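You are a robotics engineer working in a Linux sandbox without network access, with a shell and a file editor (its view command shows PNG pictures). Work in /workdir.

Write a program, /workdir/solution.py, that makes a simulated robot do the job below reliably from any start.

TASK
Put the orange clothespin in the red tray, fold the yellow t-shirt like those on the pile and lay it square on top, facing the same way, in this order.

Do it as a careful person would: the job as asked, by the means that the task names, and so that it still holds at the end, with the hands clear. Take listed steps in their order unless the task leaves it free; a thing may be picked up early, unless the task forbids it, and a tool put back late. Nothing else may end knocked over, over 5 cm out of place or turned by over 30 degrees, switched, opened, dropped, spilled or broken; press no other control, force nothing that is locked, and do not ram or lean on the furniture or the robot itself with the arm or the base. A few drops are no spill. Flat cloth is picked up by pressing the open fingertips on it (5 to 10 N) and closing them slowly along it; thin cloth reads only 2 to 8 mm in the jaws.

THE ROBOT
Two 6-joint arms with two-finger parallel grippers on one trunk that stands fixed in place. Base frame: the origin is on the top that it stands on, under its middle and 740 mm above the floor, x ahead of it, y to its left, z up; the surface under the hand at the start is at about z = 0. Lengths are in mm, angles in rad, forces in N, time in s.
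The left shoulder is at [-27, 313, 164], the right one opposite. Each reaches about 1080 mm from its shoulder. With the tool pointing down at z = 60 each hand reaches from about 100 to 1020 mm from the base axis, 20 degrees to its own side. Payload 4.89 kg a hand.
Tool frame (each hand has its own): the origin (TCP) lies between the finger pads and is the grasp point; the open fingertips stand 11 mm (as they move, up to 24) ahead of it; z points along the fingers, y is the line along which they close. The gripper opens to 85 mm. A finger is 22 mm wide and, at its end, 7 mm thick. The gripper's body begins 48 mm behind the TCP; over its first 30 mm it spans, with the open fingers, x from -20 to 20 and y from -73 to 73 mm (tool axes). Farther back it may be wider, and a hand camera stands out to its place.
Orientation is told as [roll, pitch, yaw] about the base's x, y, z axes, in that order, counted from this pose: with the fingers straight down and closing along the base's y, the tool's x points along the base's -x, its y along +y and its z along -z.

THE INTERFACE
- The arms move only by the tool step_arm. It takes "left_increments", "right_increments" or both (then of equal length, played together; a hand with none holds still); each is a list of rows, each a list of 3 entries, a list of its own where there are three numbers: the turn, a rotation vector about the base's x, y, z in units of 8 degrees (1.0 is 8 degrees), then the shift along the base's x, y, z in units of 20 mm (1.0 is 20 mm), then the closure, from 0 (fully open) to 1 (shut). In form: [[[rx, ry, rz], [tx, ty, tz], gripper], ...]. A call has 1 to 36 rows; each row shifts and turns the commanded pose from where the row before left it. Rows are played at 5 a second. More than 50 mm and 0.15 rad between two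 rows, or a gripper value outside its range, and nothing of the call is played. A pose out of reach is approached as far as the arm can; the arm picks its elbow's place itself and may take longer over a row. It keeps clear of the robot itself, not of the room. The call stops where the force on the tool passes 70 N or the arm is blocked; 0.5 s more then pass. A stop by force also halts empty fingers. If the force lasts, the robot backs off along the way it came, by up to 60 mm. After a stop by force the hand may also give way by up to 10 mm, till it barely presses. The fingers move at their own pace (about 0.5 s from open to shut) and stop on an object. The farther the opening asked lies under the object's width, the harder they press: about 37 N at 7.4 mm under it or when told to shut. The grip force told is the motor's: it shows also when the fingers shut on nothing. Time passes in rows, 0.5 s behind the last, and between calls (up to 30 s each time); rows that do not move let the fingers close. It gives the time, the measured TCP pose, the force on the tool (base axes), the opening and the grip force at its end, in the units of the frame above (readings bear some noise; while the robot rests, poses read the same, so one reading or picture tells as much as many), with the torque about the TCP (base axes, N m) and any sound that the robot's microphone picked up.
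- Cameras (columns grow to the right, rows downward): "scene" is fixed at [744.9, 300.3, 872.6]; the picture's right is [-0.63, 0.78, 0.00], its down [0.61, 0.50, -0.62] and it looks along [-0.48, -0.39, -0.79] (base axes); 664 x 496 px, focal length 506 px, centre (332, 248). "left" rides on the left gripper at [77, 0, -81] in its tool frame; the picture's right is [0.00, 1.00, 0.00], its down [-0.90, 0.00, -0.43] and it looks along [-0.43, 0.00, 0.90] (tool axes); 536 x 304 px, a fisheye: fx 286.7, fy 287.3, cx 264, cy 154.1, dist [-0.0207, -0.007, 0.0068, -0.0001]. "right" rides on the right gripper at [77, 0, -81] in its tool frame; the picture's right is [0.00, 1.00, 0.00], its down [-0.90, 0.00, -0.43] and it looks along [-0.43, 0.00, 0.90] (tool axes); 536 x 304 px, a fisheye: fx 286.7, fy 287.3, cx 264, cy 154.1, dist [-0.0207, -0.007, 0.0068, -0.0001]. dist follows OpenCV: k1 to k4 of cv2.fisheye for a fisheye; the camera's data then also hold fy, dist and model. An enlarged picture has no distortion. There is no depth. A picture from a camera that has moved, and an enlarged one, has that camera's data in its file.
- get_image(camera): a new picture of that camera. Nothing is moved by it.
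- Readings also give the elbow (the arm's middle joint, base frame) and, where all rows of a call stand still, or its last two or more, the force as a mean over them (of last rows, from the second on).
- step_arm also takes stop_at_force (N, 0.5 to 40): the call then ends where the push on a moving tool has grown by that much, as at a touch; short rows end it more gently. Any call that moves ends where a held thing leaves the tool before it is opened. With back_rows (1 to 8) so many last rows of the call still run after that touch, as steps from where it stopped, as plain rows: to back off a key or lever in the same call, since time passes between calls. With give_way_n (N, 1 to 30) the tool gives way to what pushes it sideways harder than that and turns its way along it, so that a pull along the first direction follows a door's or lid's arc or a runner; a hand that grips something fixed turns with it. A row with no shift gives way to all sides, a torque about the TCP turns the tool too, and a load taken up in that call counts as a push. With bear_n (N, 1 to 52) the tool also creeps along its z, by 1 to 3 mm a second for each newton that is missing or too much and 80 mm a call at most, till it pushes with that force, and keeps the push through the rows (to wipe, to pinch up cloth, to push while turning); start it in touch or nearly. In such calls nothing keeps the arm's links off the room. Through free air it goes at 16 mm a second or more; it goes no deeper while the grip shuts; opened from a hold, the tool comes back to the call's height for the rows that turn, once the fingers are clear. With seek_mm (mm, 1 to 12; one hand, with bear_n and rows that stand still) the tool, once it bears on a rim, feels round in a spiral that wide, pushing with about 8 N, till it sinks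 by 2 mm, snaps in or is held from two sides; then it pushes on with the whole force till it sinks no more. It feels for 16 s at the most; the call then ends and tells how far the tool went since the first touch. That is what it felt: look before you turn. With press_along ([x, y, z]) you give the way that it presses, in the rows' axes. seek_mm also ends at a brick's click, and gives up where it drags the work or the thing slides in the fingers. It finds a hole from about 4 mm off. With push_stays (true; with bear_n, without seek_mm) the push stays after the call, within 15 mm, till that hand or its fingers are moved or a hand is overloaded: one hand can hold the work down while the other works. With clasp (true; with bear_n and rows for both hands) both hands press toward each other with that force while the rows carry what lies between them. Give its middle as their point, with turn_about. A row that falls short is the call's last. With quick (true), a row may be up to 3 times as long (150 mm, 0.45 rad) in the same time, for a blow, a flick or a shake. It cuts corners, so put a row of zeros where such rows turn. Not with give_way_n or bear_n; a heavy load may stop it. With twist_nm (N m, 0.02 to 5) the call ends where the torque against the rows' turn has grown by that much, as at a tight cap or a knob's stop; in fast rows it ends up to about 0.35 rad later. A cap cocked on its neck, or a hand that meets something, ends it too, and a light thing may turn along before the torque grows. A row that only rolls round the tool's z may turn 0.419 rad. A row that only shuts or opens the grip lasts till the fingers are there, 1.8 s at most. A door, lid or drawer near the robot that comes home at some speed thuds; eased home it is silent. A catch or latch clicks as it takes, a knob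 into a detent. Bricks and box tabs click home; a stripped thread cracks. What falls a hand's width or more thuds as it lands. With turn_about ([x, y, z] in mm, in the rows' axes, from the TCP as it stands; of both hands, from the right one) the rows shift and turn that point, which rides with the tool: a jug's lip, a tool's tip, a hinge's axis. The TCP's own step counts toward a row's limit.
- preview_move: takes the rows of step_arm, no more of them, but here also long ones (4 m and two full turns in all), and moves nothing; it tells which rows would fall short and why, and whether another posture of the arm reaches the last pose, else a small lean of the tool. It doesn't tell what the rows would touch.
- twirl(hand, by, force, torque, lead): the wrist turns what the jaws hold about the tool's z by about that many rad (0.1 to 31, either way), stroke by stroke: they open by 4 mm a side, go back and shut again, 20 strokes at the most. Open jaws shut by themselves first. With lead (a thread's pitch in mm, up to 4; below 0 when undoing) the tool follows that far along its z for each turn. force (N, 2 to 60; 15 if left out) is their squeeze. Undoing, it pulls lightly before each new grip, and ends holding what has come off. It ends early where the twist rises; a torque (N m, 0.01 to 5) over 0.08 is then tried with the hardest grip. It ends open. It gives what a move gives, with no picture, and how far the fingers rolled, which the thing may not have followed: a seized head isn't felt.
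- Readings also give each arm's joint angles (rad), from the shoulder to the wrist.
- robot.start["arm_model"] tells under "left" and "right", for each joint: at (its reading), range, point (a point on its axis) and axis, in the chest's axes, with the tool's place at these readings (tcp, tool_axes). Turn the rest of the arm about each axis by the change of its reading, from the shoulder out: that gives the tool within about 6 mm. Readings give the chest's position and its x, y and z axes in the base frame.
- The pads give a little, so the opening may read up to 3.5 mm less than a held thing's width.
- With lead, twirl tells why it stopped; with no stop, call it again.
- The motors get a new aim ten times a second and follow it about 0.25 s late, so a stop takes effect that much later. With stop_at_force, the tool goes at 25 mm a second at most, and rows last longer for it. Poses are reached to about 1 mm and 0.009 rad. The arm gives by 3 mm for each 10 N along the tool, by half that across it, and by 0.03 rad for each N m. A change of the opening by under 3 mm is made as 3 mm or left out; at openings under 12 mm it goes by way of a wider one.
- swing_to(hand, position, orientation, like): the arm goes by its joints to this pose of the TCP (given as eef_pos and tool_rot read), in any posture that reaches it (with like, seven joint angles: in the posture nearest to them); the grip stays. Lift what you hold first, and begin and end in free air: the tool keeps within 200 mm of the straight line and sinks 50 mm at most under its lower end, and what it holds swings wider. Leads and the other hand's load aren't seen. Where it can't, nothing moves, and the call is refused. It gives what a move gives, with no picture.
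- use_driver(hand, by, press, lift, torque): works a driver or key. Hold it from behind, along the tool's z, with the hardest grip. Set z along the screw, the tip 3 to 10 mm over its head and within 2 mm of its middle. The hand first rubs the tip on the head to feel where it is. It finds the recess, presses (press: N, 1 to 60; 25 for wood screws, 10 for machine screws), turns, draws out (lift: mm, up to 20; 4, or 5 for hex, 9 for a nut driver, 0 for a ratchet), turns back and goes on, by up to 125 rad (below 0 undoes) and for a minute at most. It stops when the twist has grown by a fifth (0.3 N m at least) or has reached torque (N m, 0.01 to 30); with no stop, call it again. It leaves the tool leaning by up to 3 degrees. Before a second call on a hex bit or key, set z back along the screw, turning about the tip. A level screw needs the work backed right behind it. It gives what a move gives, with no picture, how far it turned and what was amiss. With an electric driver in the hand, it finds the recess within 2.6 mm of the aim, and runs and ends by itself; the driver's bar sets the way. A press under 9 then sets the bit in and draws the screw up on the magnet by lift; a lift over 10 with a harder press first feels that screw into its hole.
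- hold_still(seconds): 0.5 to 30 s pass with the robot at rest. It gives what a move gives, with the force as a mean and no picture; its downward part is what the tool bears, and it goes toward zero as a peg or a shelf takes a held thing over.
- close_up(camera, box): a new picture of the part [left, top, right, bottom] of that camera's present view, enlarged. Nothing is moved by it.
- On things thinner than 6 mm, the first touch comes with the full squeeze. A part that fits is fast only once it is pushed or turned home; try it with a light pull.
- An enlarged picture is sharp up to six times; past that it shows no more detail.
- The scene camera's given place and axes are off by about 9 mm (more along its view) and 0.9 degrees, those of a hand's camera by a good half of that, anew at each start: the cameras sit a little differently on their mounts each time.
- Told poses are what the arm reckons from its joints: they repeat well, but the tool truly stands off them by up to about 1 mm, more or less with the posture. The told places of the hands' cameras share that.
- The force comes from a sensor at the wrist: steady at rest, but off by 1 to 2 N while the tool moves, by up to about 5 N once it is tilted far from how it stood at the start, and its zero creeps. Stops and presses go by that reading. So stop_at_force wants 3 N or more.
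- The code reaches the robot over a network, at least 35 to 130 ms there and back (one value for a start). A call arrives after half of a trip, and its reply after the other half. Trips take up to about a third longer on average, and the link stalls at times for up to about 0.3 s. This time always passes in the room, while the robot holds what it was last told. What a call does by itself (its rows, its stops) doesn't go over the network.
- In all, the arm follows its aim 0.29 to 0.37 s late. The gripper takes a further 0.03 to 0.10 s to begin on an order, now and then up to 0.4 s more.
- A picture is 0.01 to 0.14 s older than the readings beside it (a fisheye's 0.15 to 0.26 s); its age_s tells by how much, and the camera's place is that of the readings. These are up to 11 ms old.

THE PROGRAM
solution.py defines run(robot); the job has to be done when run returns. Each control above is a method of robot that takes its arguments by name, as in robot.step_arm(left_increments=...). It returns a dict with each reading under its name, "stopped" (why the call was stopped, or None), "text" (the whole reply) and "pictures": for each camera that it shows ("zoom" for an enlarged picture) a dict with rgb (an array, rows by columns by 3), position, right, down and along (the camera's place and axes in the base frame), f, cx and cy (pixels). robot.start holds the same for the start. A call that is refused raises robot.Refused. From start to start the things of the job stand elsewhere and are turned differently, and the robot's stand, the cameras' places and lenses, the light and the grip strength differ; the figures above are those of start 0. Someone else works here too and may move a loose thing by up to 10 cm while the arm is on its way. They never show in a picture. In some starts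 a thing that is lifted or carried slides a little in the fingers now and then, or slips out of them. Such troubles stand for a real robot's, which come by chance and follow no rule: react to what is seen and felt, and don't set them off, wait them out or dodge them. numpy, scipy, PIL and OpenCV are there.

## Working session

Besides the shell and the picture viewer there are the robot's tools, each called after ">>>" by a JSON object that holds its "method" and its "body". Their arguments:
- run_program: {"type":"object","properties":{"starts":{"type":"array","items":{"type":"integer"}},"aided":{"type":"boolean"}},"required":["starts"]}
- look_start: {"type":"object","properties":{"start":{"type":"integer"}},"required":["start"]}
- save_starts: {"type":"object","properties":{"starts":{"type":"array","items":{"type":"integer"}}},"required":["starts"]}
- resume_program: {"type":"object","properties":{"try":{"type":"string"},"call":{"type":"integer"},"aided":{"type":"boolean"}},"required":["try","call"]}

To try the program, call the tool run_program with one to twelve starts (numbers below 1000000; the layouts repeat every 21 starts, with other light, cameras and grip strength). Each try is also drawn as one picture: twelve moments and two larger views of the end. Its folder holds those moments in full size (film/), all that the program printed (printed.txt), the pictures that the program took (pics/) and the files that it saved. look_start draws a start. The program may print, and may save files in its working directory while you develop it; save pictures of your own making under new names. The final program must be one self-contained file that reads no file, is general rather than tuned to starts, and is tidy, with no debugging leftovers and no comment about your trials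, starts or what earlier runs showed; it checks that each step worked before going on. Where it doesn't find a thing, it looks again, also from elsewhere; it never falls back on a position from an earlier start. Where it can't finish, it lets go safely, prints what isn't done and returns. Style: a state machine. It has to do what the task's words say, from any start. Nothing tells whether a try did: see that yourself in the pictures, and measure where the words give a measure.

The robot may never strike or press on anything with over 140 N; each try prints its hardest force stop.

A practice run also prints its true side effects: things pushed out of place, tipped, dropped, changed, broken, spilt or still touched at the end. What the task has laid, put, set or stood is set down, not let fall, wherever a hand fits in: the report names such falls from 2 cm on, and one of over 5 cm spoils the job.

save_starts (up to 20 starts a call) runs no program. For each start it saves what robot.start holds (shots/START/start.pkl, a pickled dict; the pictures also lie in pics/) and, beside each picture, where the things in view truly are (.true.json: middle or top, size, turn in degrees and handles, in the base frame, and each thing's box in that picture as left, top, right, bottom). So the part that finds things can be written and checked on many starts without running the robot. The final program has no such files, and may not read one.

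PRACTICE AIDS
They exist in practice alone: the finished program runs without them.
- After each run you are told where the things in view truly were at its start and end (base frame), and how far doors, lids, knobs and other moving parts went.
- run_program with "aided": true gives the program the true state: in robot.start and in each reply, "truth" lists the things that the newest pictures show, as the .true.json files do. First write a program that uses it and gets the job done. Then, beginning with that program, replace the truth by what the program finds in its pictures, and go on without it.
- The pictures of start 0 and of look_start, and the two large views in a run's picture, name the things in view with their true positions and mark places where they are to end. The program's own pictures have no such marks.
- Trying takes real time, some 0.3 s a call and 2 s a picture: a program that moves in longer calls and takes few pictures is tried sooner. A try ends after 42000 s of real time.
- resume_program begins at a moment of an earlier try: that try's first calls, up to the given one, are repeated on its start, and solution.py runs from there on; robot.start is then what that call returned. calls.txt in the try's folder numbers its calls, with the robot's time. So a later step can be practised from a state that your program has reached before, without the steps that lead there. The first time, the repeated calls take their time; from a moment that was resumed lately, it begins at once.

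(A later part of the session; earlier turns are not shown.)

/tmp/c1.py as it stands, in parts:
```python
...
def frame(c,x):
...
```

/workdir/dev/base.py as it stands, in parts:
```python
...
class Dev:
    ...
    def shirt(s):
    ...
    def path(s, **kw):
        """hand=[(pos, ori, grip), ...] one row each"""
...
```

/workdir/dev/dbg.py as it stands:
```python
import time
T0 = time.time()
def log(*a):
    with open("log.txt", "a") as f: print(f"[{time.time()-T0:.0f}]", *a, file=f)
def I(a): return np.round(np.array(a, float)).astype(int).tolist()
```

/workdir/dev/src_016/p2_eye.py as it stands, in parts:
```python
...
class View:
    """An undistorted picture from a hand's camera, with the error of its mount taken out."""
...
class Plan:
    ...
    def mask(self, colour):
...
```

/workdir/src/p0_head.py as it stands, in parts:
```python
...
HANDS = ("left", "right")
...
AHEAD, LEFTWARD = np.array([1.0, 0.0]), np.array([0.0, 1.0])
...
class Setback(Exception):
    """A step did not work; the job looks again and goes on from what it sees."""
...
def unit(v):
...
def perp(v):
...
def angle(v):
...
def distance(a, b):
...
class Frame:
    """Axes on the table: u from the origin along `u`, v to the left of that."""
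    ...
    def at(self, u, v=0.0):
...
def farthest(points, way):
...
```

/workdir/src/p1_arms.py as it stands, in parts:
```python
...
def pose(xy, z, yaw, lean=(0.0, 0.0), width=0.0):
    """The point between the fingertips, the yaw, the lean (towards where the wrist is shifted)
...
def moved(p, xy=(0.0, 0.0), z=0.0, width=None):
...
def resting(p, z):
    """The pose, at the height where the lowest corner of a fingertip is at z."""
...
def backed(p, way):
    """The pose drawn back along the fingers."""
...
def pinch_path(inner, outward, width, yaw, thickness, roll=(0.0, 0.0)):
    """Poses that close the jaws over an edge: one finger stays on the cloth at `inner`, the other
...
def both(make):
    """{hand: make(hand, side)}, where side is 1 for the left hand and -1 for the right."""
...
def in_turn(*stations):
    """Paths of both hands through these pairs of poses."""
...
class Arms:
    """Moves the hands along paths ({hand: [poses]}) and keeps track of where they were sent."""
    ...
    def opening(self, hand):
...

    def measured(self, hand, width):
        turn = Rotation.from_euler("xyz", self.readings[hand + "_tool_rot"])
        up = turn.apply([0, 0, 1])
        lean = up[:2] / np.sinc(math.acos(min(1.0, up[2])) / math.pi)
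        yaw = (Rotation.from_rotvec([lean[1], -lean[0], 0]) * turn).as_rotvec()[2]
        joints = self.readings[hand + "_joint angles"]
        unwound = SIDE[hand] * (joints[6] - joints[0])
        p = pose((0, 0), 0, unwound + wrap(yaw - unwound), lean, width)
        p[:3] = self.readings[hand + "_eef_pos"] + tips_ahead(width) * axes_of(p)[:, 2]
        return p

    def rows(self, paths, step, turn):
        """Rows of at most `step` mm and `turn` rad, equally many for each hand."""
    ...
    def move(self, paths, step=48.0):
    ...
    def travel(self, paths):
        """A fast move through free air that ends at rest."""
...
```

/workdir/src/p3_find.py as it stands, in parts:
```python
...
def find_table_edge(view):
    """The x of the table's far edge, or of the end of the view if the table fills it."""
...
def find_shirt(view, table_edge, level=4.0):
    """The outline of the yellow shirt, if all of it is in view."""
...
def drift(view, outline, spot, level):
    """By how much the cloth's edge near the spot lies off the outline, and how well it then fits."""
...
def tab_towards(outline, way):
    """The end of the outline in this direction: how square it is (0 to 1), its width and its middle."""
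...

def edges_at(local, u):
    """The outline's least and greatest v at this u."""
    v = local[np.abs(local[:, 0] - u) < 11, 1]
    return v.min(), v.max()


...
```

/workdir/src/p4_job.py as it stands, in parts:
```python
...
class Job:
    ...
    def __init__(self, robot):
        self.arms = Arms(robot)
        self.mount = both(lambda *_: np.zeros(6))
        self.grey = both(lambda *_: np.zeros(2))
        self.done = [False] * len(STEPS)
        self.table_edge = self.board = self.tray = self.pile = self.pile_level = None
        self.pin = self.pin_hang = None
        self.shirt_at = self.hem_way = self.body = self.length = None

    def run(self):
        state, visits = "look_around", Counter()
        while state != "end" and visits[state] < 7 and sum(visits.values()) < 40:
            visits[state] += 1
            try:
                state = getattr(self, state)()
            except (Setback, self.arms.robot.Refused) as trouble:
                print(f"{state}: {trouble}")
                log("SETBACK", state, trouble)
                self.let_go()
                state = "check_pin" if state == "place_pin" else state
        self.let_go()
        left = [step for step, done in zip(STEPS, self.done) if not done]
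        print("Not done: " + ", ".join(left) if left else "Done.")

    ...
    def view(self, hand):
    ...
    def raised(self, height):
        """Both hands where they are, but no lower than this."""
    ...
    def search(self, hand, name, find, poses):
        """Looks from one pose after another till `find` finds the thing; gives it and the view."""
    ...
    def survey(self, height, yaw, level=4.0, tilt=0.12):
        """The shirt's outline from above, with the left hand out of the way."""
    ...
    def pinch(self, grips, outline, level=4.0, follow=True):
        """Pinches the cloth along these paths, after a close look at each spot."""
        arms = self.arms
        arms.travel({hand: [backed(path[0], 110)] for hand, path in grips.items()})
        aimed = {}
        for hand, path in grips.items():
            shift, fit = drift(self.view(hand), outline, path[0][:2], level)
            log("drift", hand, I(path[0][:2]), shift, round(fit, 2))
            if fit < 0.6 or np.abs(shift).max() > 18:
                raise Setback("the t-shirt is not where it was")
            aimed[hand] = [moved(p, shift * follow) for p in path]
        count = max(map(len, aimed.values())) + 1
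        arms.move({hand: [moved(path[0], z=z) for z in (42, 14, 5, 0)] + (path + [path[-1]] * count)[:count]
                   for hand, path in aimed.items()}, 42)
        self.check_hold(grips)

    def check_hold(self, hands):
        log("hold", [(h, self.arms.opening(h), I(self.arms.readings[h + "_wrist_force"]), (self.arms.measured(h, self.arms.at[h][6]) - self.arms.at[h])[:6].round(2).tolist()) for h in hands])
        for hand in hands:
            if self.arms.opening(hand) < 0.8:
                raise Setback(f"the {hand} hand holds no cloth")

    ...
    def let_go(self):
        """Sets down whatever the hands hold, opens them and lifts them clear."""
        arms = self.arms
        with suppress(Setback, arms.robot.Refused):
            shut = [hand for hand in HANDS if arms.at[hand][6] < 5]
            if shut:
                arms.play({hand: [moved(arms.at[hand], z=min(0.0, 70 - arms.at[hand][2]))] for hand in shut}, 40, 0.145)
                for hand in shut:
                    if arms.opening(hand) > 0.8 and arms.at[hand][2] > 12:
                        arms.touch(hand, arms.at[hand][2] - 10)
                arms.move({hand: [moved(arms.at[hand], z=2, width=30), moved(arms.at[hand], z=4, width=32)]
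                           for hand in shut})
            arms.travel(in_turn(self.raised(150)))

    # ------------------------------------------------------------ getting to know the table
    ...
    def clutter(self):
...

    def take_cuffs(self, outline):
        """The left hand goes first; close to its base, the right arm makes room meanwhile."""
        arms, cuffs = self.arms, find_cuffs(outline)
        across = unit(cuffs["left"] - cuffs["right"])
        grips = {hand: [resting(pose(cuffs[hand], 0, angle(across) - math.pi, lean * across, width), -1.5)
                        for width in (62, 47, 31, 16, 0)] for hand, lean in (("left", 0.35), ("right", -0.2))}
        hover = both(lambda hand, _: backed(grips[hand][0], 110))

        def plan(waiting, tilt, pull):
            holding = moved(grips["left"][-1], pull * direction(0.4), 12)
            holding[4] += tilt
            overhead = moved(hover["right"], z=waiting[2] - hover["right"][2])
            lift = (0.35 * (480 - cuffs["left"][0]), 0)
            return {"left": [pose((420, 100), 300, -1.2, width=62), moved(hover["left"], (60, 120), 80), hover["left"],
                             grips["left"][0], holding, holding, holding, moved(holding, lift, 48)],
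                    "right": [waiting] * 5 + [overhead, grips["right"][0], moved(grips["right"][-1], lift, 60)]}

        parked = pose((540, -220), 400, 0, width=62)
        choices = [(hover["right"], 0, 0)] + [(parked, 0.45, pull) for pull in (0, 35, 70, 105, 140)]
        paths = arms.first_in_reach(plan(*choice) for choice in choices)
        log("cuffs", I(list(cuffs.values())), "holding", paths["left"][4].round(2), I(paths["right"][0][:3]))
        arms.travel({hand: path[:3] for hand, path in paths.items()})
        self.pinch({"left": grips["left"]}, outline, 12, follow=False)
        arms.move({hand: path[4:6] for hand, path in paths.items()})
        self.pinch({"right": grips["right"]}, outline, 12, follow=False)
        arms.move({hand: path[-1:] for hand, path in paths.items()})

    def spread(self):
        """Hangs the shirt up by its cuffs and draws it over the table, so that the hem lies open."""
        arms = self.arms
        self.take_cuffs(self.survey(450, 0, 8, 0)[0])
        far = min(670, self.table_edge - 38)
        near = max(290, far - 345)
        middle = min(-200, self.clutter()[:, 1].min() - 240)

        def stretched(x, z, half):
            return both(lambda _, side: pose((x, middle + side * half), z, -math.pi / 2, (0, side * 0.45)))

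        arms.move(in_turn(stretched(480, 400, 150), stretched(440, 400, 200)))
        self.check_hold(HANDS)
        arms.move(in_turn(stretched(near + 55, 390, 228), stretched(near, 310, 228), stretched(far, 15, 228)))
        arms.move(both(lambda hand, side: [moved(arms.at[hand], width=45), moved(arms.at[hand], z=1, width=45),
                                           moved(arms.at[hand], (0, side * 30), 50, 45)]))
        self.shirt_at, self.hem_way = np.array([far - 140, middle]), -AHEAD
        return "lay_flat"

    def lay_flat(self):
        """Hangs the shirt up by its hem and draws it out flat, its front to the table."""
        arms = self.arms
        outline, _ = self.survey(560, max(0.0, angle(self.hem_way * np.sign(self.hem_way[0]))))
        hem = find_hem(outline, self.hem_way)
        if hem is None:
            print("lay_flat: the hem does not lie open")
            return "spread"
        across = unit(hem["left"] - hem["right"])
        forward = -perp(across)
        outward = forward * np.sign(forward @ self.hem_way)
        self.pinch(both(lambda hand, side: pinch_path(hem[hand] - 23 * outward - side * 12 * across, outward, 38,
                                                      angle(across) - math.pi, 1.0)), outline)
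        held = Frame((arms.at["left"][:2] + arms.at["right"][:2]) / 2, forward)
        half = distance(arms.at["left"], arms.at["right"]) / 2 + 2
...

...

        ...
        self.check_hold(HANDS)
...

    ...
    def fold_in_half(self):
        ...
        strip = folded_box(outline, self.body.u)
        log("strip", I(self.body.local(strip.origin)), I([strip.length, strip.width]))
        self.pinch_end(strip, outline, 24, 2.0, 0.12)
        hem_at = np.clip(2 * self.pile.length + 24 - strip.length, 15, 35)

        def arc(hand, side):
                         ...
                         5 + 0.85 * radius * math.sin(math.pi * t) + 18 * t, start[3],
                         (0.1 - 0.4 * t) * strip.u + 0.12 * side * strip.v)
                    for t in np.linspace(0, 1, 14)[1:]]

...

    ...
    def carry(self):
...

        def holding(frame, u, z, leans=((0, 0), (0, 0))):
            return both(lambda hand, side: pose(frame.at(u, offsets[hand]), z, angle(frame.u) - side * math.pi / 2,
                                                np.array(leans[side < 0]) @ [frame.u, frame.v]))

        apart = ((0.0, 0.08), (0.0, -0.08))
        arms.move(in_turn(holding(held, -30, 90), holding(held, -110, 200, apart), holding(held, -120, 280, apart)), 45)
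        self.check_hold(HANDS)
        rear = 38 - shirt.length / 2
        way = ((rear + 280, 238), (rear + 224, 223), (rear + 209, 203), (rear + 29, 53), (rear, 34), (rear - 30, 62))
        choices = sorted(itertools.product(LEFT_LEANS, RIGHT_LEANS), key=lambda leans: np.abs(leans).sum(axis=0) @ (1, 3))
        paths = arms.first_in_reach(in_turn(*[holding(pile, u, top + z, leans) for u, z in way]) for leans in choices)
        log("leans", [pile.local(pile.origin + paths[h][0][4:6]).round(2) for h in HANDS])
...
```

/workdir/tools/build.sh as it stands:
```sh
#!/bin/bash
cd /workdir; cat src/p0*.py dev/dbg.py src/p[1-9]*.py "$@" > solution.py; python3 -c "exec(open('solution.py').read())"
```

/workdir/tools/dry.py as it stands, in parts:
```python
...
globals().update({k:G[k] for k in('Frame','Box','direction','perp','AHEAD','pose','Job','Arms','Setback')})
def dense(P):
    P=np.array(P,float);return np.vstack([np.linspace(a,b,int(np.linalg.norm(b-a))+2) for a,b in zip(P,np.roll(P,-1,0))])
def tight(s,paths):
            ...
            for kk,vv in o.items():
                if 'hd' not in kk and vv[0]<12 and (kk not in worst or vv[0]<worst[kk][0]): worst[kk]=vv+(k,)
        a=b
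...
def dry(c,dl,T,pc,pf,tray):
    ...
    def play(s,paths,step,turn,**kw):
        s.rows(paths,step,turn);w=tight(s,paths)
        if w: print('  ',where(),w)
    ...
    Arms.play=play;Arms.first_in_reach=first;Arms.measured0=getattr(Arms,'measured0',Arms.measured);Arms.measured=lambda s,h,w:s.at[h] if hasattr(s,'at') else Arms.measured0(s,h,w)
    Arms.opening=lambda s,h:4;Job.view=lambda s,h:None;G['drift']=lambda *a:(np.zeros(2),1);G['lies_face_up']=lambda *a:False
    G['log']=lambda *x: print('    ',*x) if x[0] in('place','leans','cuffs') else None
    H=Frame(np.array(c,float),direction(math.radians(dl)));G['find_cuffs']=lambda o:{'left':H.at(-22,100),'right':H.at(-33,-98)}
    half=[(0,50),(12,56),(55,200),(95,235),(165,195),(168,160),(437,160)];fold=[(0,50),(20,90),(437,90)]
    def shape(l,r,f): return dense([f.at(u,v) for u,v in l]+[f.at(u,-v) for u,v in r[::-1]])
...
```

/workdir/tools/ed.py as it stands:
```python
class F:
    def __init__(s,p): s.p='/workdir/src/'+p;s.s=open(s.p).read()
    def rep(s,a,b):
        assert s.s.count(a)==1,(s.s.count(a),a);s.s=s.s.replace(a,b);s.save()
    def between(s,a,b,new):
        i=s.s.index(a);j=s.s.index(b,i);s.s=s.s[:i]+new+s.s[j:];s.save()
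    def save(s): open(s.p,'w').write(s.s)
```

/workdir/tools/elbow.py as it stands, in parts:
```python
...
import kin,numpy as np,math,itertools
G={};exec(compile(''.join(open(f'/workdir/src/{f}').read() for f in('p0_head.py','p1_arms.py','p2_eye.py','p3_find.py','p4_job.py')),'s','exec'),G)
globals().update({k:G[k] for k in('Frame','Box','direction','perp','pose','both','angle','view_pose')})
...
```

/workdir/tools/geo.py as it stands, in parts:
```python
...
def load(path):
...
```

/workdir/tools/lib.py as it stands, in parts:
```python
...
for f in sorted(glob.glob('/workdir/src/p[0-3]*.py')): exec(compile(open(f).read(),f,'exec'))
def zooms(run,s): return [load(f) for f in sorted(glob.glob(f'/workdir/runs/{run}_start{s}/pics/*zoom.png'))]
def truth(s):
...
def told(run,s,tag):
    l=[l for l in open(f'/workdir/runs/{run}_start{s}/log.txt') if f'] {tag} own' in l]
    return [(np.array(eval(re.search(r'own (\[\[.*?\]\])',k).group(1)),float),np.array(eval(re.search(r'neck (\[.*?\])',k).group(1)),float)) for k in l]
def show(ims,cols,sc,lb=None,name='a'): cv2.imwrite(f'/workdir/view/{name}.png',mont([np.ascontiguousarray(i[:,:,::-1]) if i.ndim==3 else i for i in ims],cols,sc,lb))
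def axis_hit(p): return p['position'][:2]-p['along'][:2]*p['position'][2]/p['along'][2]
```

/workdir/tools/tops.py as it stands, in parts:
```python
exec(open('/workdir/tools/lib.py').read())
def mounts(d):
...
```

View /workdir/view/a.png

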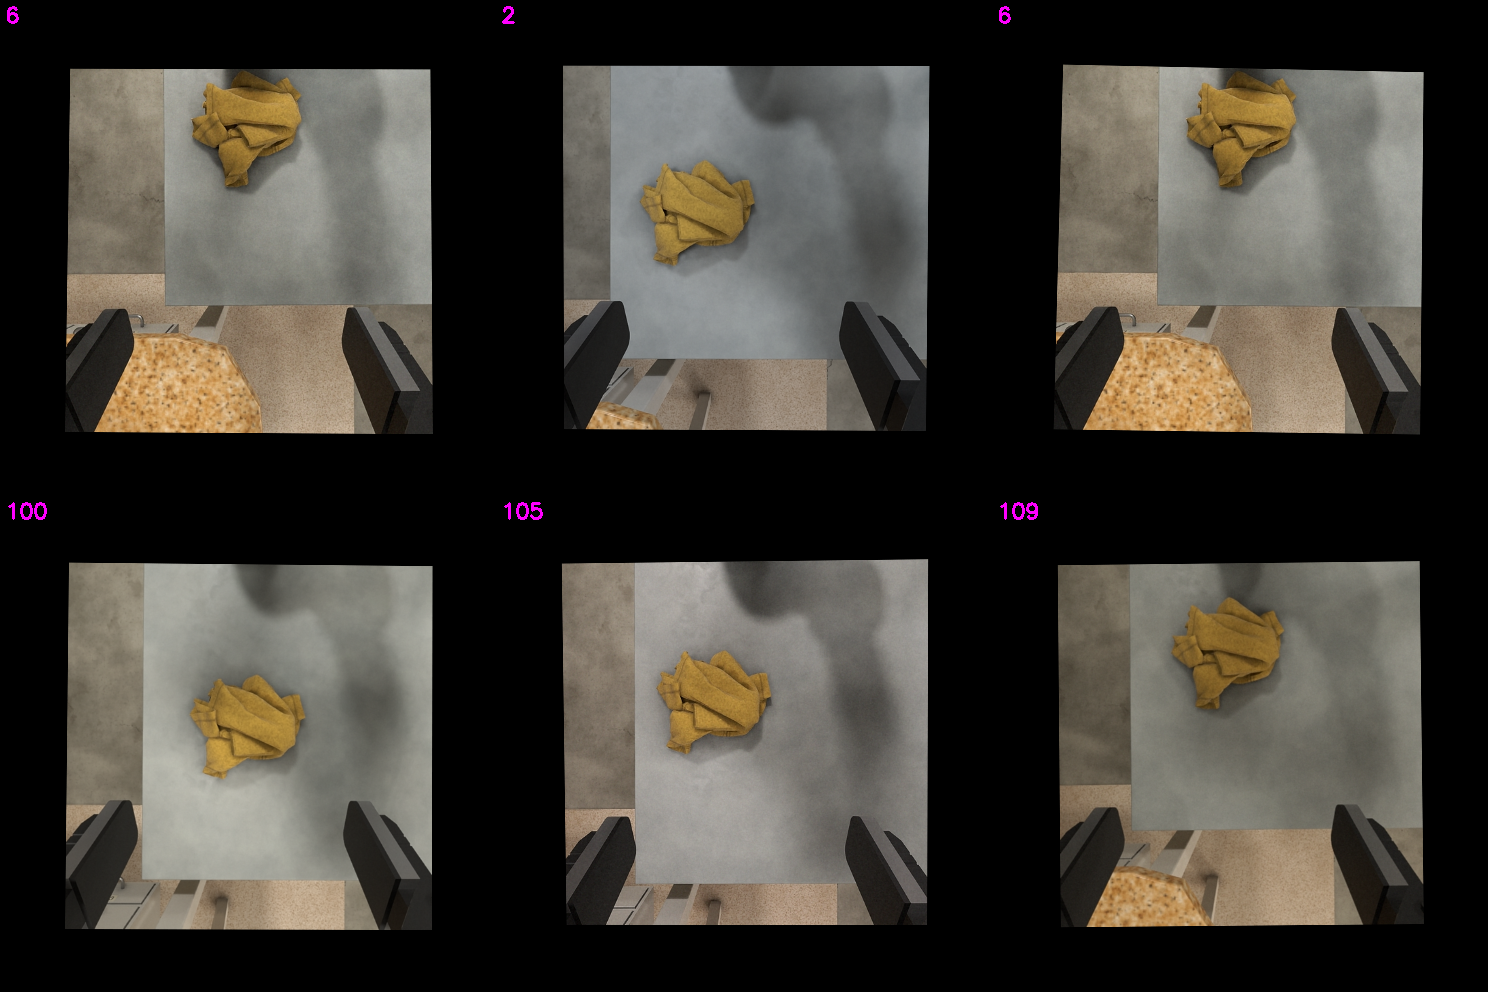

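```bash
cd /workdir; cp -r src dev/src_019; cat > /tmp/e1.py <<'E'
exec(open('/workdir/tools/ed.py').read())
f=F('p3_find.py')
f.between('def find_table_edge','def find_tray','''def find_table_edge(view):
    """The x of the table's far edge, or of the end of the view if the table fills it."""
    plan = view.plan(0, step=2.0)
    middle = plan.grid.shape[1] // 2
    light = np.log(cv2.GaussianBlur(plan.rgb.astype(np.float32), (0, 0), 1.0) + 4)
    change = np.abs(light[4:] - light[:-4]).max(axis=2)
    change[cv2.dilate(plan.mask("yellow"), np.ones((15, 15)))[2:-2] > 0] = 0
    change = np.percentile(change[:, middle - 55:middle + 55], 20, axis=1)
    xs = plan.grid[2:-2, 0, 0]
    return xs[(change > 0.06) & (xs > 560)].min(initial=xs[-1]) + 4


''')
f.between('def find_cuffs','def find_hem','''def end_towards(outline, way, depth):
    """The spot this deep inside the outline's end."""
    reach = outline @ way
    tip = outline[reach > reach.max() - 12].mean(axis=0)
    return tip + (reach.max() - depth - tip @ way) * way


def find_cuffs(outline):
    """The spots and openings with which to take the heap by its cuffs. One cuff shows as the widest
    square tab and is taken by its free corner; the other is the squarest end opposite it."""
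    tabs = [(way, *tab_towards(outline, way)) for way in map(direction, np.radians(np.arange(0, 360, 2)))]
    cuffs = [tab for tab in tabs if tab[1] > 0.85 and 35 < tab[2] < 70]
    if not cuffs:
        return None
    way, _, width, middle = max(cuffs, key=lambda tab: tab[2])
    opposite = max((tab for tab in tabs if tab[0] @ way < -0.7), key=lambda tab: tab[1])
    tab = Frame(middle, way)
    local = tab.local(outline)
    behind = local[(local[:, 0] > -22) & (np.abs(local[:, 1]) < 70), 1]
    free = -np.sign(behind.min() + behind.max())
    return [(tab.at(-13, free * (width / 2 - 12)), 42), (end_towards(outline, unit(opposite[3] - middle), 8), 62)]


''')
E
python3 /tmp/e1.py; rm -f view/a.png; cat > /tmp/v3.py <<'E'
exec(open('/workdir/tools/lib.py').read())
import os
ims=[];lb=[]
for d in sorted(glob.glob('runs/01[5679]_start*')):
    s=int(d.split('start')[1]); fs=sorted(glob.glob(d+'/pics/*zoom.png'))
    if not os.path.exists(d+'/log.txt'): continue
    log=open(d+'/log.txt').read(); m=re.search(r'mount right (\[.*?\]) \d+ \[(.*?)\]',log)
    if not m: continue
    M=np.array(eval(m.group(1))); g=np.array(list(map(float,m.group(2).split())))
    p=load(fs[1]); v=View(p,M,g)
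    T={6:638,4:688,2:738,7:738,15:738,19:738}.get(s%21,787)
    e=find_table_edge(v); 
    for f in fs:
        c=json.load(open(f.replace('.png','.json')))
        if abs(c['position'][2]-450)<4 and c['position'][1]<-250 and c['along'][2]<-.99: break
    v=View(load(f),M,g); o=find_shirt(v,T,8); cf=find_cuffs(o)
    fr=Frame(cf[1][0],unit(cf[0][0]-cf[1][0])); loc=fr.local(o)
    print(d[5:],round(e-T),round(distance(cf[0][0],cf[1][0])),round(loc[:,1].min()),round(loc[:,1].max()),end='; ')
    if len(ims)<20 and '017' not in d:
        pl=v.plan(8,cf[0][0],60,0.4); im=pl.rgb.copy()
        for a in (-1,1):
            P=np.array([cf[0][0]+a*w*fr.v+b*11*fr.u for w,b in((21,1),(28,1),(28,-1),(21,-1))])
            cv2.polylines(im,[np.int32((P-pl.grid[0,0])/0.4)[:,::-1].copy()],True,(255,0,0))
        ims.append(im);lb.append(str(s))
show(ims,5,1,lb)
E
python3 /tmp/v3.py
```

```text
015_start0 0 195 -135 58; 015_start13 1 196 -137 58; 015_start14 3 195 -136 59; 015_start4 0 196 -136 58; 015_start6 0 196 -137 59; 015_start9 1 195 -135 59; 016_start1 0 196 -136 58; 016_start10 3 196 -136 58; 016_start12 -1 195 -135 58; 016_start15 1 196 -137 59; 016_start18 1 196 -136 57; 016_start19 2 195 -136 59; 016_start2 -2 197 -136 58; 016_start20 1 196 -135 59; 016_start4 -2 195 -136 57; 016_start6 -1 196 -137 59; 016_start7 1 195 -137 58; 016_start8 0 196 -136 59; 017_start100 3 195 -136 59; 017_start101 2 194 -134 58; 017_start102 2 196 -136 58; 017_start103 -2 195 -135 58; 017_start104 -3 195 -135 58; 017_start105 -1 195 -136 59; 017_start106 2 196 -137 58; 017_start107 0 195 -136 58; 017_start108 2 196 -137 59; 017_start109 0 194 -136 57; 017_start13 2 195 -137 58; 017_start6 0 196 -137 59; 019_start100 2 194 -135 58; 019_start101 1 195 -136 59; 019_start102 2 195 -137 57; 019_start105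 -1 196 -136 58; 019_start108 1 197 -136 59; 019_start109 -1 196 -137 58; 019_start110 1 196 -137 58; 019_start111 0 196 -136 59; 019_start114 1 196 -137 58; 019_start116 1 196 -136 58; 019_start118 -2 196 -137 58; 019_start119 0 195 -136 58; 
```

View /workdir/view/a.png

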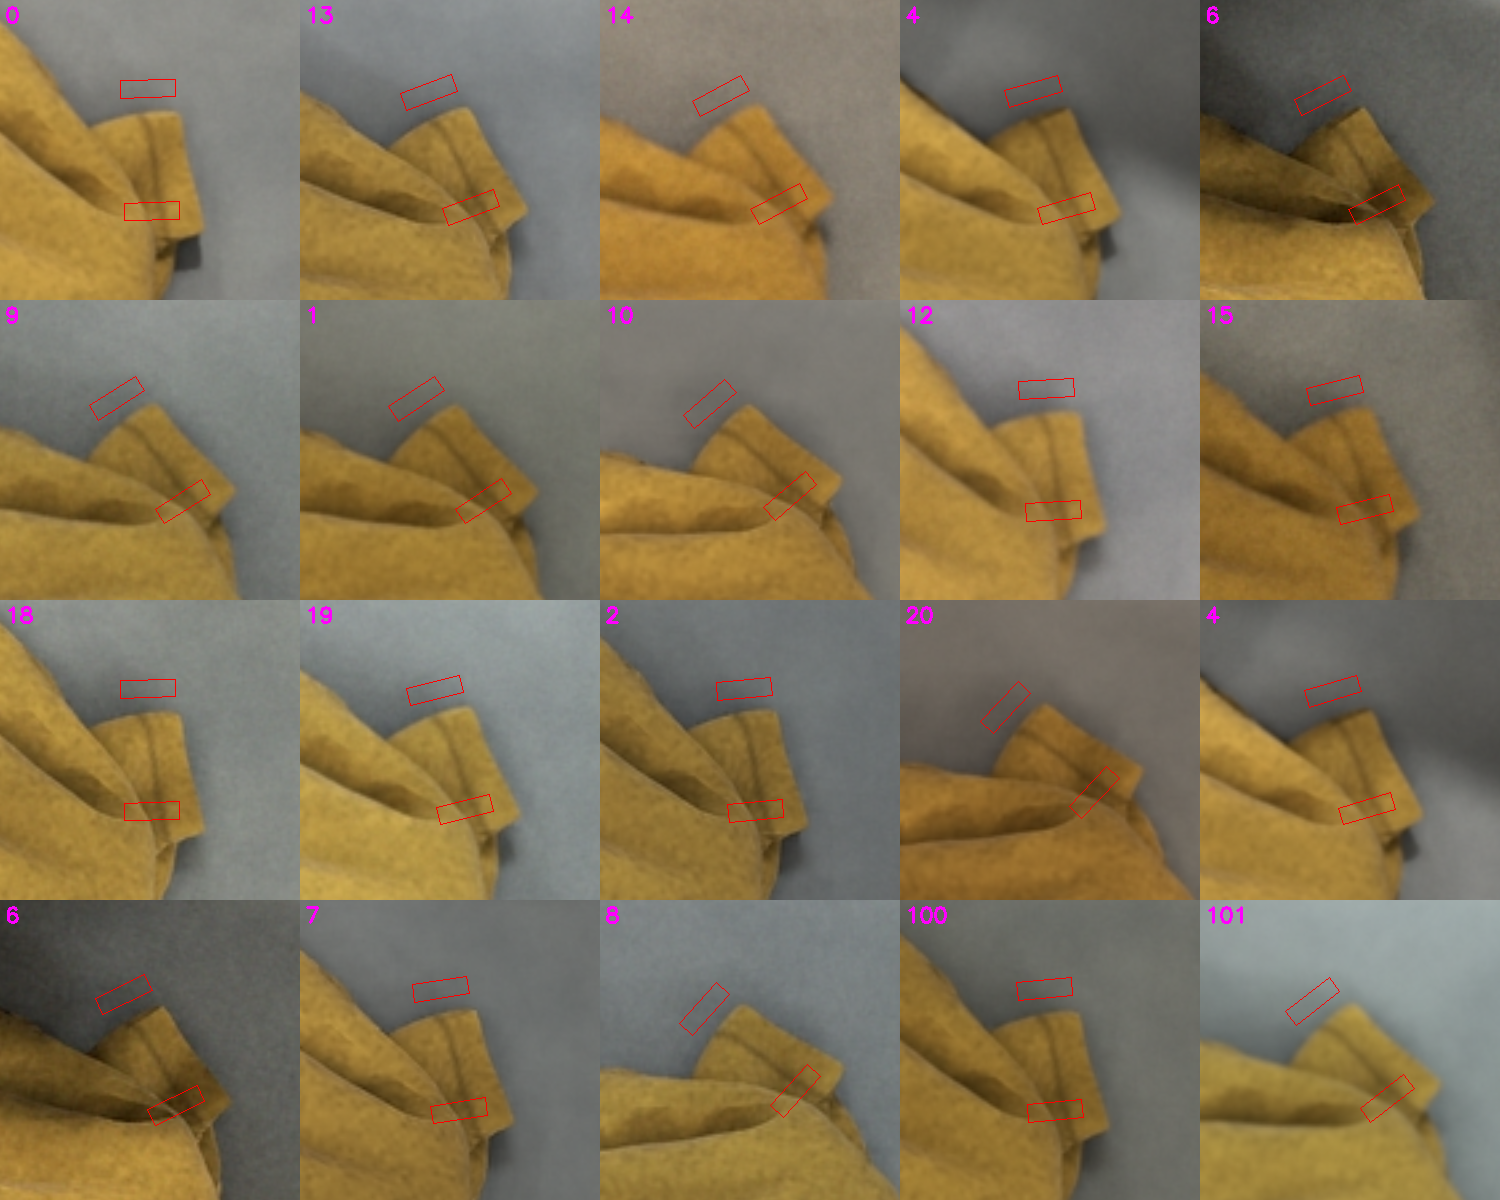

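```bash
cd /workdir; cat > /tmp/e2.py <<'E'
exec(open('/workdir/tools/ed.py').read())
f=F('p3_find.py')
f.rep('(width / 2 - 12)), 42)','(width / 2 - 10)), 38)')
f.between('def find_hem','def edges_at','''def find_ends(outline, way):
    """The spots and openings with which to take a shirt whose cuffs do not show: what hung lowest
    when it was last held up, which now points along `way`, and the side end farthest from that."""
    lowest = farthest(outline, way)
    other = max((farthest(outline, side * perp(way)) for side in (1, -1)), key=lambda end: distance(end, lowest))
    return [(end_towards(outline, side * unit(lowest - other), 16), 50) for side in (1, -1)]


def find_hem(outline, way):
    """The left and right corners of the hem, if it lies straight and open at this end of the shirt."""
    corners = sorted((farthest(outline, way + side * perp(way)) for side in (1, -1)), key=lambda p: -p[1])
    outward = perp(unit(corners[0] - corners[1]))
    hem = Frame(np.mean(corners, axis=0), outward * np.sign(outward @ way))
    half = distance(*corners) / 2
    local = hem.local(outline)
    edge = local[(np.abs(local[:, 1]) < half - 15) & (local[:, 0] > -60), 0]
    if not 135 < half < 180 or len(edge) == 0 or np.abs(edge).max() > 30:
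        return None
    return dict(zip(HANDS, corners))


''')
f=F('p1_arms.py')
f.rep('''    def measured(self''','''    def squeeze(self, hand):
        return self.readings[hand + "_finger_force"]

    def measured(self''')
f=F('p4_job.py')
f.rep('''        self.shirt_at = self.hem_way = self.body = self.length = None
''','''        self.shirt_at = self.hem_way = self.body = self.length = None
        self.looked_twice = False
''')
f.between('        aimed = {}\n','    def check_hold','''        drifts = {hand: drift(self.view(hand), outline, path[0][:2], level) for hand, path in grips.items()}
        log("drift", [(hand, I(grips[hand][0][:2]), shift, round(fit, 2)) for hand, (shift, fit) in drifts.items()])
        in_place = all(fit > 0.6 and np.abs(shift).max() < 19 for shift, fit in drifts.values())
        self.looked_twice = not in_place and not self.looked_twice
        if self.looked_twice:
            raise Setback("the t-shirt is not where it was")
        aimed = {hand: [moved(p, drifts[hand][0] * (follow and in_place)) for p in grips[hand]] for hand in grips}
        count = max(map(len, aimed.values())) + 1
        arms.move({hand: [backed(path[0], way) for way in (42, 14, 5, 0)] + (path + [path[-1]] * count)[:count]
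                   for hand, path in aimed.items()}, 42)
        self.check_hold(grips)
        slack = [hand for hand in grips if arms.squeeze(hand) < 15]
        if slack:
            arms.move({hand: [moved(arms.at[hand], width=max(3.2, arms.opening(hand) - 0.9))] for hand in slack})
            arms.move({hand: [moved(arms.at[hand], width=0)] * 2 for hand in slack})
            log("firmed", slack)
            self.check_hold(slack)

''')
f.rep('''log("hold", [(h, self.arms.opening(h), I(self.arms.readings[h + "_wrist_force"]), (self.arms.measured(h, self.arms.at[h][6]) - self.arms.at[h])[:6].round(2).tolist()) for h in hands])''',
 '''log("hold", [(h, self.arms.opening(h), self.arms.squeeze(h), I(self.arms.readings[h + "_wrist_force"])) for h in hands])''')
f.rep('''            arms.travel(in_turn(self.raised(150)))
''','''            arms.play(in_turn(self.raised(150)), 20, 0.145, stop_at_force=15)
''')
f.between('    def take_cuffs','        hover = both','''    def take_ends(self, outline, ends):
        """The left hand goes first; close to its base, the right arm makes room meanwhile."""
        arms = self.arms
        spots, widths = (dict(zip(HANDS, part)) for part in zip(*sorted(ends, key=lambda end: -end[0][1])))
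        across = unit(spots["left"] - spots["right"])
        grips = {hand: [resting(pose(spots[hand], 0, angle(across) - math.pi, lean * across, width), -1.5)
                        for width in np.linspace(widths[hand], 0, 5)] for hand, lean in (("left", 0.35), ("right", -0.2))}
''')
f.rep('480 - cuffs["left"][0]','480 - spots["left"][0]')
f.rep('I(list(cuffs.values()))','I(list(spots.values()))')
f.between('    def spread','    def lay_flat','''    def spread(self):
        """Hangs the shirt up by its cuffs and draws it over the table, so that the hem lies open."""
        arms = self.arms
        outline, _ = self.survey(450, 0, 8, 0)
        untouched = self.hem_way is None
        self.take_ends(outline, untouched and find_cuffs(outline) or find_ends(outline, -AHEAD if untouched else self.hem_way))
        far = min(670, self.table_edge - 38)
        near = max(290, far - 345)
        middle = min(-170, self.clutter()[:, 1].min() - 240)
        self.shirt_at, self.hem_way = np.array([far - 140, middle]), -AHEAD

        def stretched(x, z, half, lean=(0.0, 0.45)):
            return both(lambda _, side: pose((x, middle + side * half), z, -math.pi / 2, (lean[0], side * lean[1])))

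        arms.move(in_turn(stretched(460, 400, min(200, distance(*arms.at.values()) / 2))))
        self.check_hold(HANDS)
        arms.play(in_turn(stretched(460, 400, 300)), 5, 0.145, stop_at_force=4)
        self.check_hold(HANDS)
        half = distance(*arms.at.values()) / 2 - 20
        log("half", half, arms.readings["stopped"])
        arms.move(in_turn(stretched(near + 55, 390, half), stretched(near, 310, half), stretched(far, 15, half, (-0.3, 0.35))))
        self.check_hold(HANDS)
        steps = ((0, 0, 0), (0, 0, 1), (0, 18, 25), (-40, 35, 70))
        arms.move(both(lambda hand, side: [moved(arms.at[hand], (x, side * y), z, 38) for x, y, z in steps]))
        return "lay_flat"

''')
f.rep('''        self.pinch(both(lambda hand, side: pinch_path(hem[hand] - 23 * outward - side * 12 * across, outward, 38,
                                                      angle(across) - math.pi, 1.0)), outline)
''','''        self.pinch(both(lambda hand, side: pinch_path(hem[hand] - 23 * outward - side * 12 * across, outward, 38,
                                                      angle(across) - math.pi, 1.0)), outline)
''')
f.rep('''        log("strip", I(self.body.local(strip.origin)), I([strip.length, strip.width]))
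''','''        log("strip", I(self.body.local(strip.origin)), I([strip.length, strip.width]))
        if strip.length < self.pile.length + 60:
            return "carry"
''')
f.rep('(0.1 - 0.4 * t) * strip.u + 0.12 * side * strip.v)','(0.1 - 0.35 * t) * strip.u + (0.12 + 0.12 * t) * side * strip.v)')
f.rep('''        def holding(frame, u, z, leans=((0, 0), (0, 0))):
            return both(lambda hand, side: pose(frame.at(u, offsets[hand]), z,''','''        def holding(frame, u, z, leans=((0, 0), (0, 0)), v=0.0):
            return both(lambda hand, side: pose(frame.at(u, v + offsets[hand]), z,''')
f.rep('''        way = ((rear + 280, 238), (rear + 224, 223), (rear + 209, 203), (rear + 29, 53), (rear, 34), (rear - 30, 62))
''','''        way = ((280, -11, 238), (224, -11, 223), (209, -11, 203), (29, -2, 53), (0, -1, 34), (-30, -1, 62))
''')
f.rep('holding(pile, u, top + z, leans) for u, z in way]','holding(pile, rear + u, top + z, leans, v) for u, v, z in way]')
f=F('../tools/dry.py')
f.rep("G['find_cuffs']=lambda o:{'left':H.at(-22,100),'right':H.at(-33,-98)}","G['find_cuffs']=lambda o:[(H.at(-40,97),38),(H.at(-33,-98),62)]")
f.rep("vv[0]<12 and","vv[0]<TH and");f.rep("def dense","TH=int(os.environ.get('TH',12))\ndef dense")
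f.rep("Arms.opening=lambda s,h:4;","Arms.opening=lambda s,h:4;Arms.squeeze=lambda s,h:25;")
f.rep("        s.rows(paths,step,turn);w=","        if kw.get('stop_at_force') and len(paths)==2 and step==5: paths={h:[v[0]+np.array([0,-50 if h=='left' else 50,0,0,0,0,0])] for h,v in paths.items()};s.readings['stopped']=None\n        s.rows(paths,step,turn);w=")
E
python3 /tmp/e2.py; tools/build.sh; TH=28 python3 tools/dry.py 0 20 19 4 6 2>&1 | cut -c1-260
```

```text
0
     cuffs [[385, -381], [392, -576]] holding [ 3.850e+02 -3.810e+02  1.427e+01 -1.530e+00 -1.000e-02  3.500e-01
  0.000e+00] [393, -598, 108]
     place [330, -280] 52 hem [[395, -10], [395, -330]]
   ['fold_in_half:1080', 'step:52'] {'rj6': (20, 12)}
   ['release:748', 'fold_in_half:1082', 'step:52'] {'rj6': (15, 3)}
   ['look_at_pile:798', 'carry:1090', 'step:52'] {'rj6': (15, 0)}
   ['carry:1109', 'step:52'] {'arms': (21, 'w2', 'w2', 0)}
     leans [array([-0.45, -0.3 ]), array([0.25, 0.  ])]
20
     cuffs [[352, -442], [492, -577]] holding [ 3.5184e+02 -4.4201e+02  1.4270e+01 -7.7000e-01  2.0000e-01  2.4000e-01
  0.0000e+00] [540, -220, 400]
   ['take_ends:942', 'spread:949', 'step:52'] {'lD': (25, 0)}
     place [330, -270] 52 hem [[395, -10], [395, -330]]
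   ['fold_in_half:1080', 'step:52'] {'rj6': (21, 12)}
   ['release:748', 'fold_in_half:1082', 'step:52'] {'rj6': (17, 3)}
   ['look_at_pile:798', 'carry:1090', 'step:52'] {'rj6': (17, 0)}
   ['carry:1109', 'step:52'] {'arms': (23, 'w2', 'w2', 0)}
     leans [array([-0.45, -0.3 ]), array([ 0.25, -0.  ])]
   ['carry:1118', 'step:52'] {'lself': (7, 'cam', 'link', 2)}
   ['release:748', 'carry:1120', 'step:52'] {'lself': (10, 'cam', 'link', 0)}
19
     cuffs [[399, -463], [446, -653]] holding [ 3.9871e+02 -4.6344e+02  1.4270e+01 -1.3300e+00 -9.0000e-02  3.4000e-01
  0.0000e+00] [451, -674, 108]
     place [330, -270] 52 hem [[395, -10], [395, -330]]
   ['fold_in_half:1080', 'step:52'] {'rj6': (21, 12)}
   ['release:748', 'fold_in_half:1082', 'step:52'] {'rj6': (17, 3)}
   ['look_at_pile:798', 'carry:1090', 'step:52'] {'rj6': (17, 0)}
   ['carry:1109', 'step:52'] {'arms': (23, 'w2', 'w2', 0)}
     leans [array([-0.45, -0.3 ]), array([0.25, 0.  ])]
   ['carry:1118', 'step:52'] {'lself': (14, 'cam', 'link', 2)}
   ['release:748', 'carry:1120', 'step:52'] {'lself': (17, 'cam', 'link', 0)}
4
     cuffs [[272, -352], [326, -539]] holding [ 2.7172e+02 -3.5156e+02  1.4270e+01 -1.2900e+00  3.5000e-01  3.4000e-01
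  0.0000e+00] [540, -220, 400]
     place [310, -250] 60 hem [[375, -10], [375, -330]]
   ['fold_in_half:1080', 'step:52'] {'rj6': (19, 12)}
   ['release:748', 'fold_in_half:1082', 'step:52'] {'rj6': (14, 3)}
   ['look_at_pile:798', 'carry:1090', 'step:52'] {'rj6': (14, 0)}
   ['pinch:729', 'pinch_end:1060', 'carry:1099', 'step:52'] {'arms': (27, 'w2', 'w2', 1)}
   ['carry:1109', 'step:52'] {'arms': (20, 'w2', 'w1', 0)}
     leans [array([-0.45, -0.3 ]), array([ 0.62, -0.  ])]
   ['carry:1118', 'step:52'] {'rpole': (20, 'cam', 2)}
   ['release:748', 'carry:1120', 'step:52'] {'rpole': (11, 'cam', 3)}
   ['check_pile:1128', 'step:52'] {'rpole': (12, 'cam', 0)}
6
     cuffs [[208, -343], [294, -518]] holding [ 2.4024e+02 -3.2903e+02  1.4270e+01 -1.1200e+00  3.0000e-01  3.1000e-01
  0.0000e+00] [540, -220, 400]
   ['take_ends:938', 'spread:949', 'step:52'] {'arms': (24, 'w2', 'upper', 2)}
   ['pinch:720', 'take_ends:939', 'spread:949', 'step:52'] {'arms': (24, 'w2', 'upper', 0)}
   ['pinch:729', 'take_ends:939', 'spread:949', 'step:52'] {'arms': (24, 'w3', 'upper', 0)}
   ['take_ends:940', 'spread:949', 'step:52'] {'arms': (13, 'w3', 'link', 1)}
   ['pinch:720', 'take_ends:941', 'spread:949', 'step:52'] {'arms': (13, 'w3', 'link', 0)}
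   ['pinch:729', 'take_ends:941', 'spread:949', 'step:52'] {'arms': (13, 'w3', 'link', 0)}
     place [250, -240] 56 hem [[325, -20], [325, -340]]
   ['fold_in_half:1080', 'step:52'] {'rj6': (22, 12)}
   ['release:748', 'fold_in_half:1082', 'step:52'] {'rj6': (17, 3), 'arms': (20, 'w3', 'upper', 2)}
   ['look_at_pile:798', 'carry:1090', 'step:52'] {'arms': (26, 'kn', 'link', 0), 'rj6': (17, 0)}
     leans [array([-0.45, -0.3 ]), array([0.5 , 0.15])]
   ['carry:1118', 'step:52'] {'arms': (9, 'w1', 'w2', 2), 'rpole': (23, 'cam', 2)}
   ['release:748', 'carry:1120', 'step:52'] {'arms': (5, 'w1', 'w2', 3), 'rpole': (9, 'cam', 3)}
   ['check_pile:1128', 'step:52'] {'arms': (5, 'w1', 'w2', 0), 'rpole': (10, 'cam', 0)}
```

```bash
cd /workdir; cat > /tmp/e3.py <<'E'
exec(open('/workdir/tools/ed.py').read())
f=F('p4_job.py')
f.rep('''        apart = ((0.0, 0.08), (0.0, -0.08))
        arms.move(in_turn(holding(held, -30, 90), holding(held, -110, 200, apart), holding(held, -120, 280, apart)), 45)
''','''        apart = ((0.0, 0.08), (0.0, -0.08))
        arms.move(in_turn(*[holding(held, u, z, apart) for u, z in ((-30, 90), (-110, 200), (-120, 280))]), 45)
''')
E
python3 /tmp/e3.py; tools/build.sh; sed -i 's/sum(visits.values()) < 40/sum(visits.values()) < 20/' solution.py
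```

```text
(no output)
```

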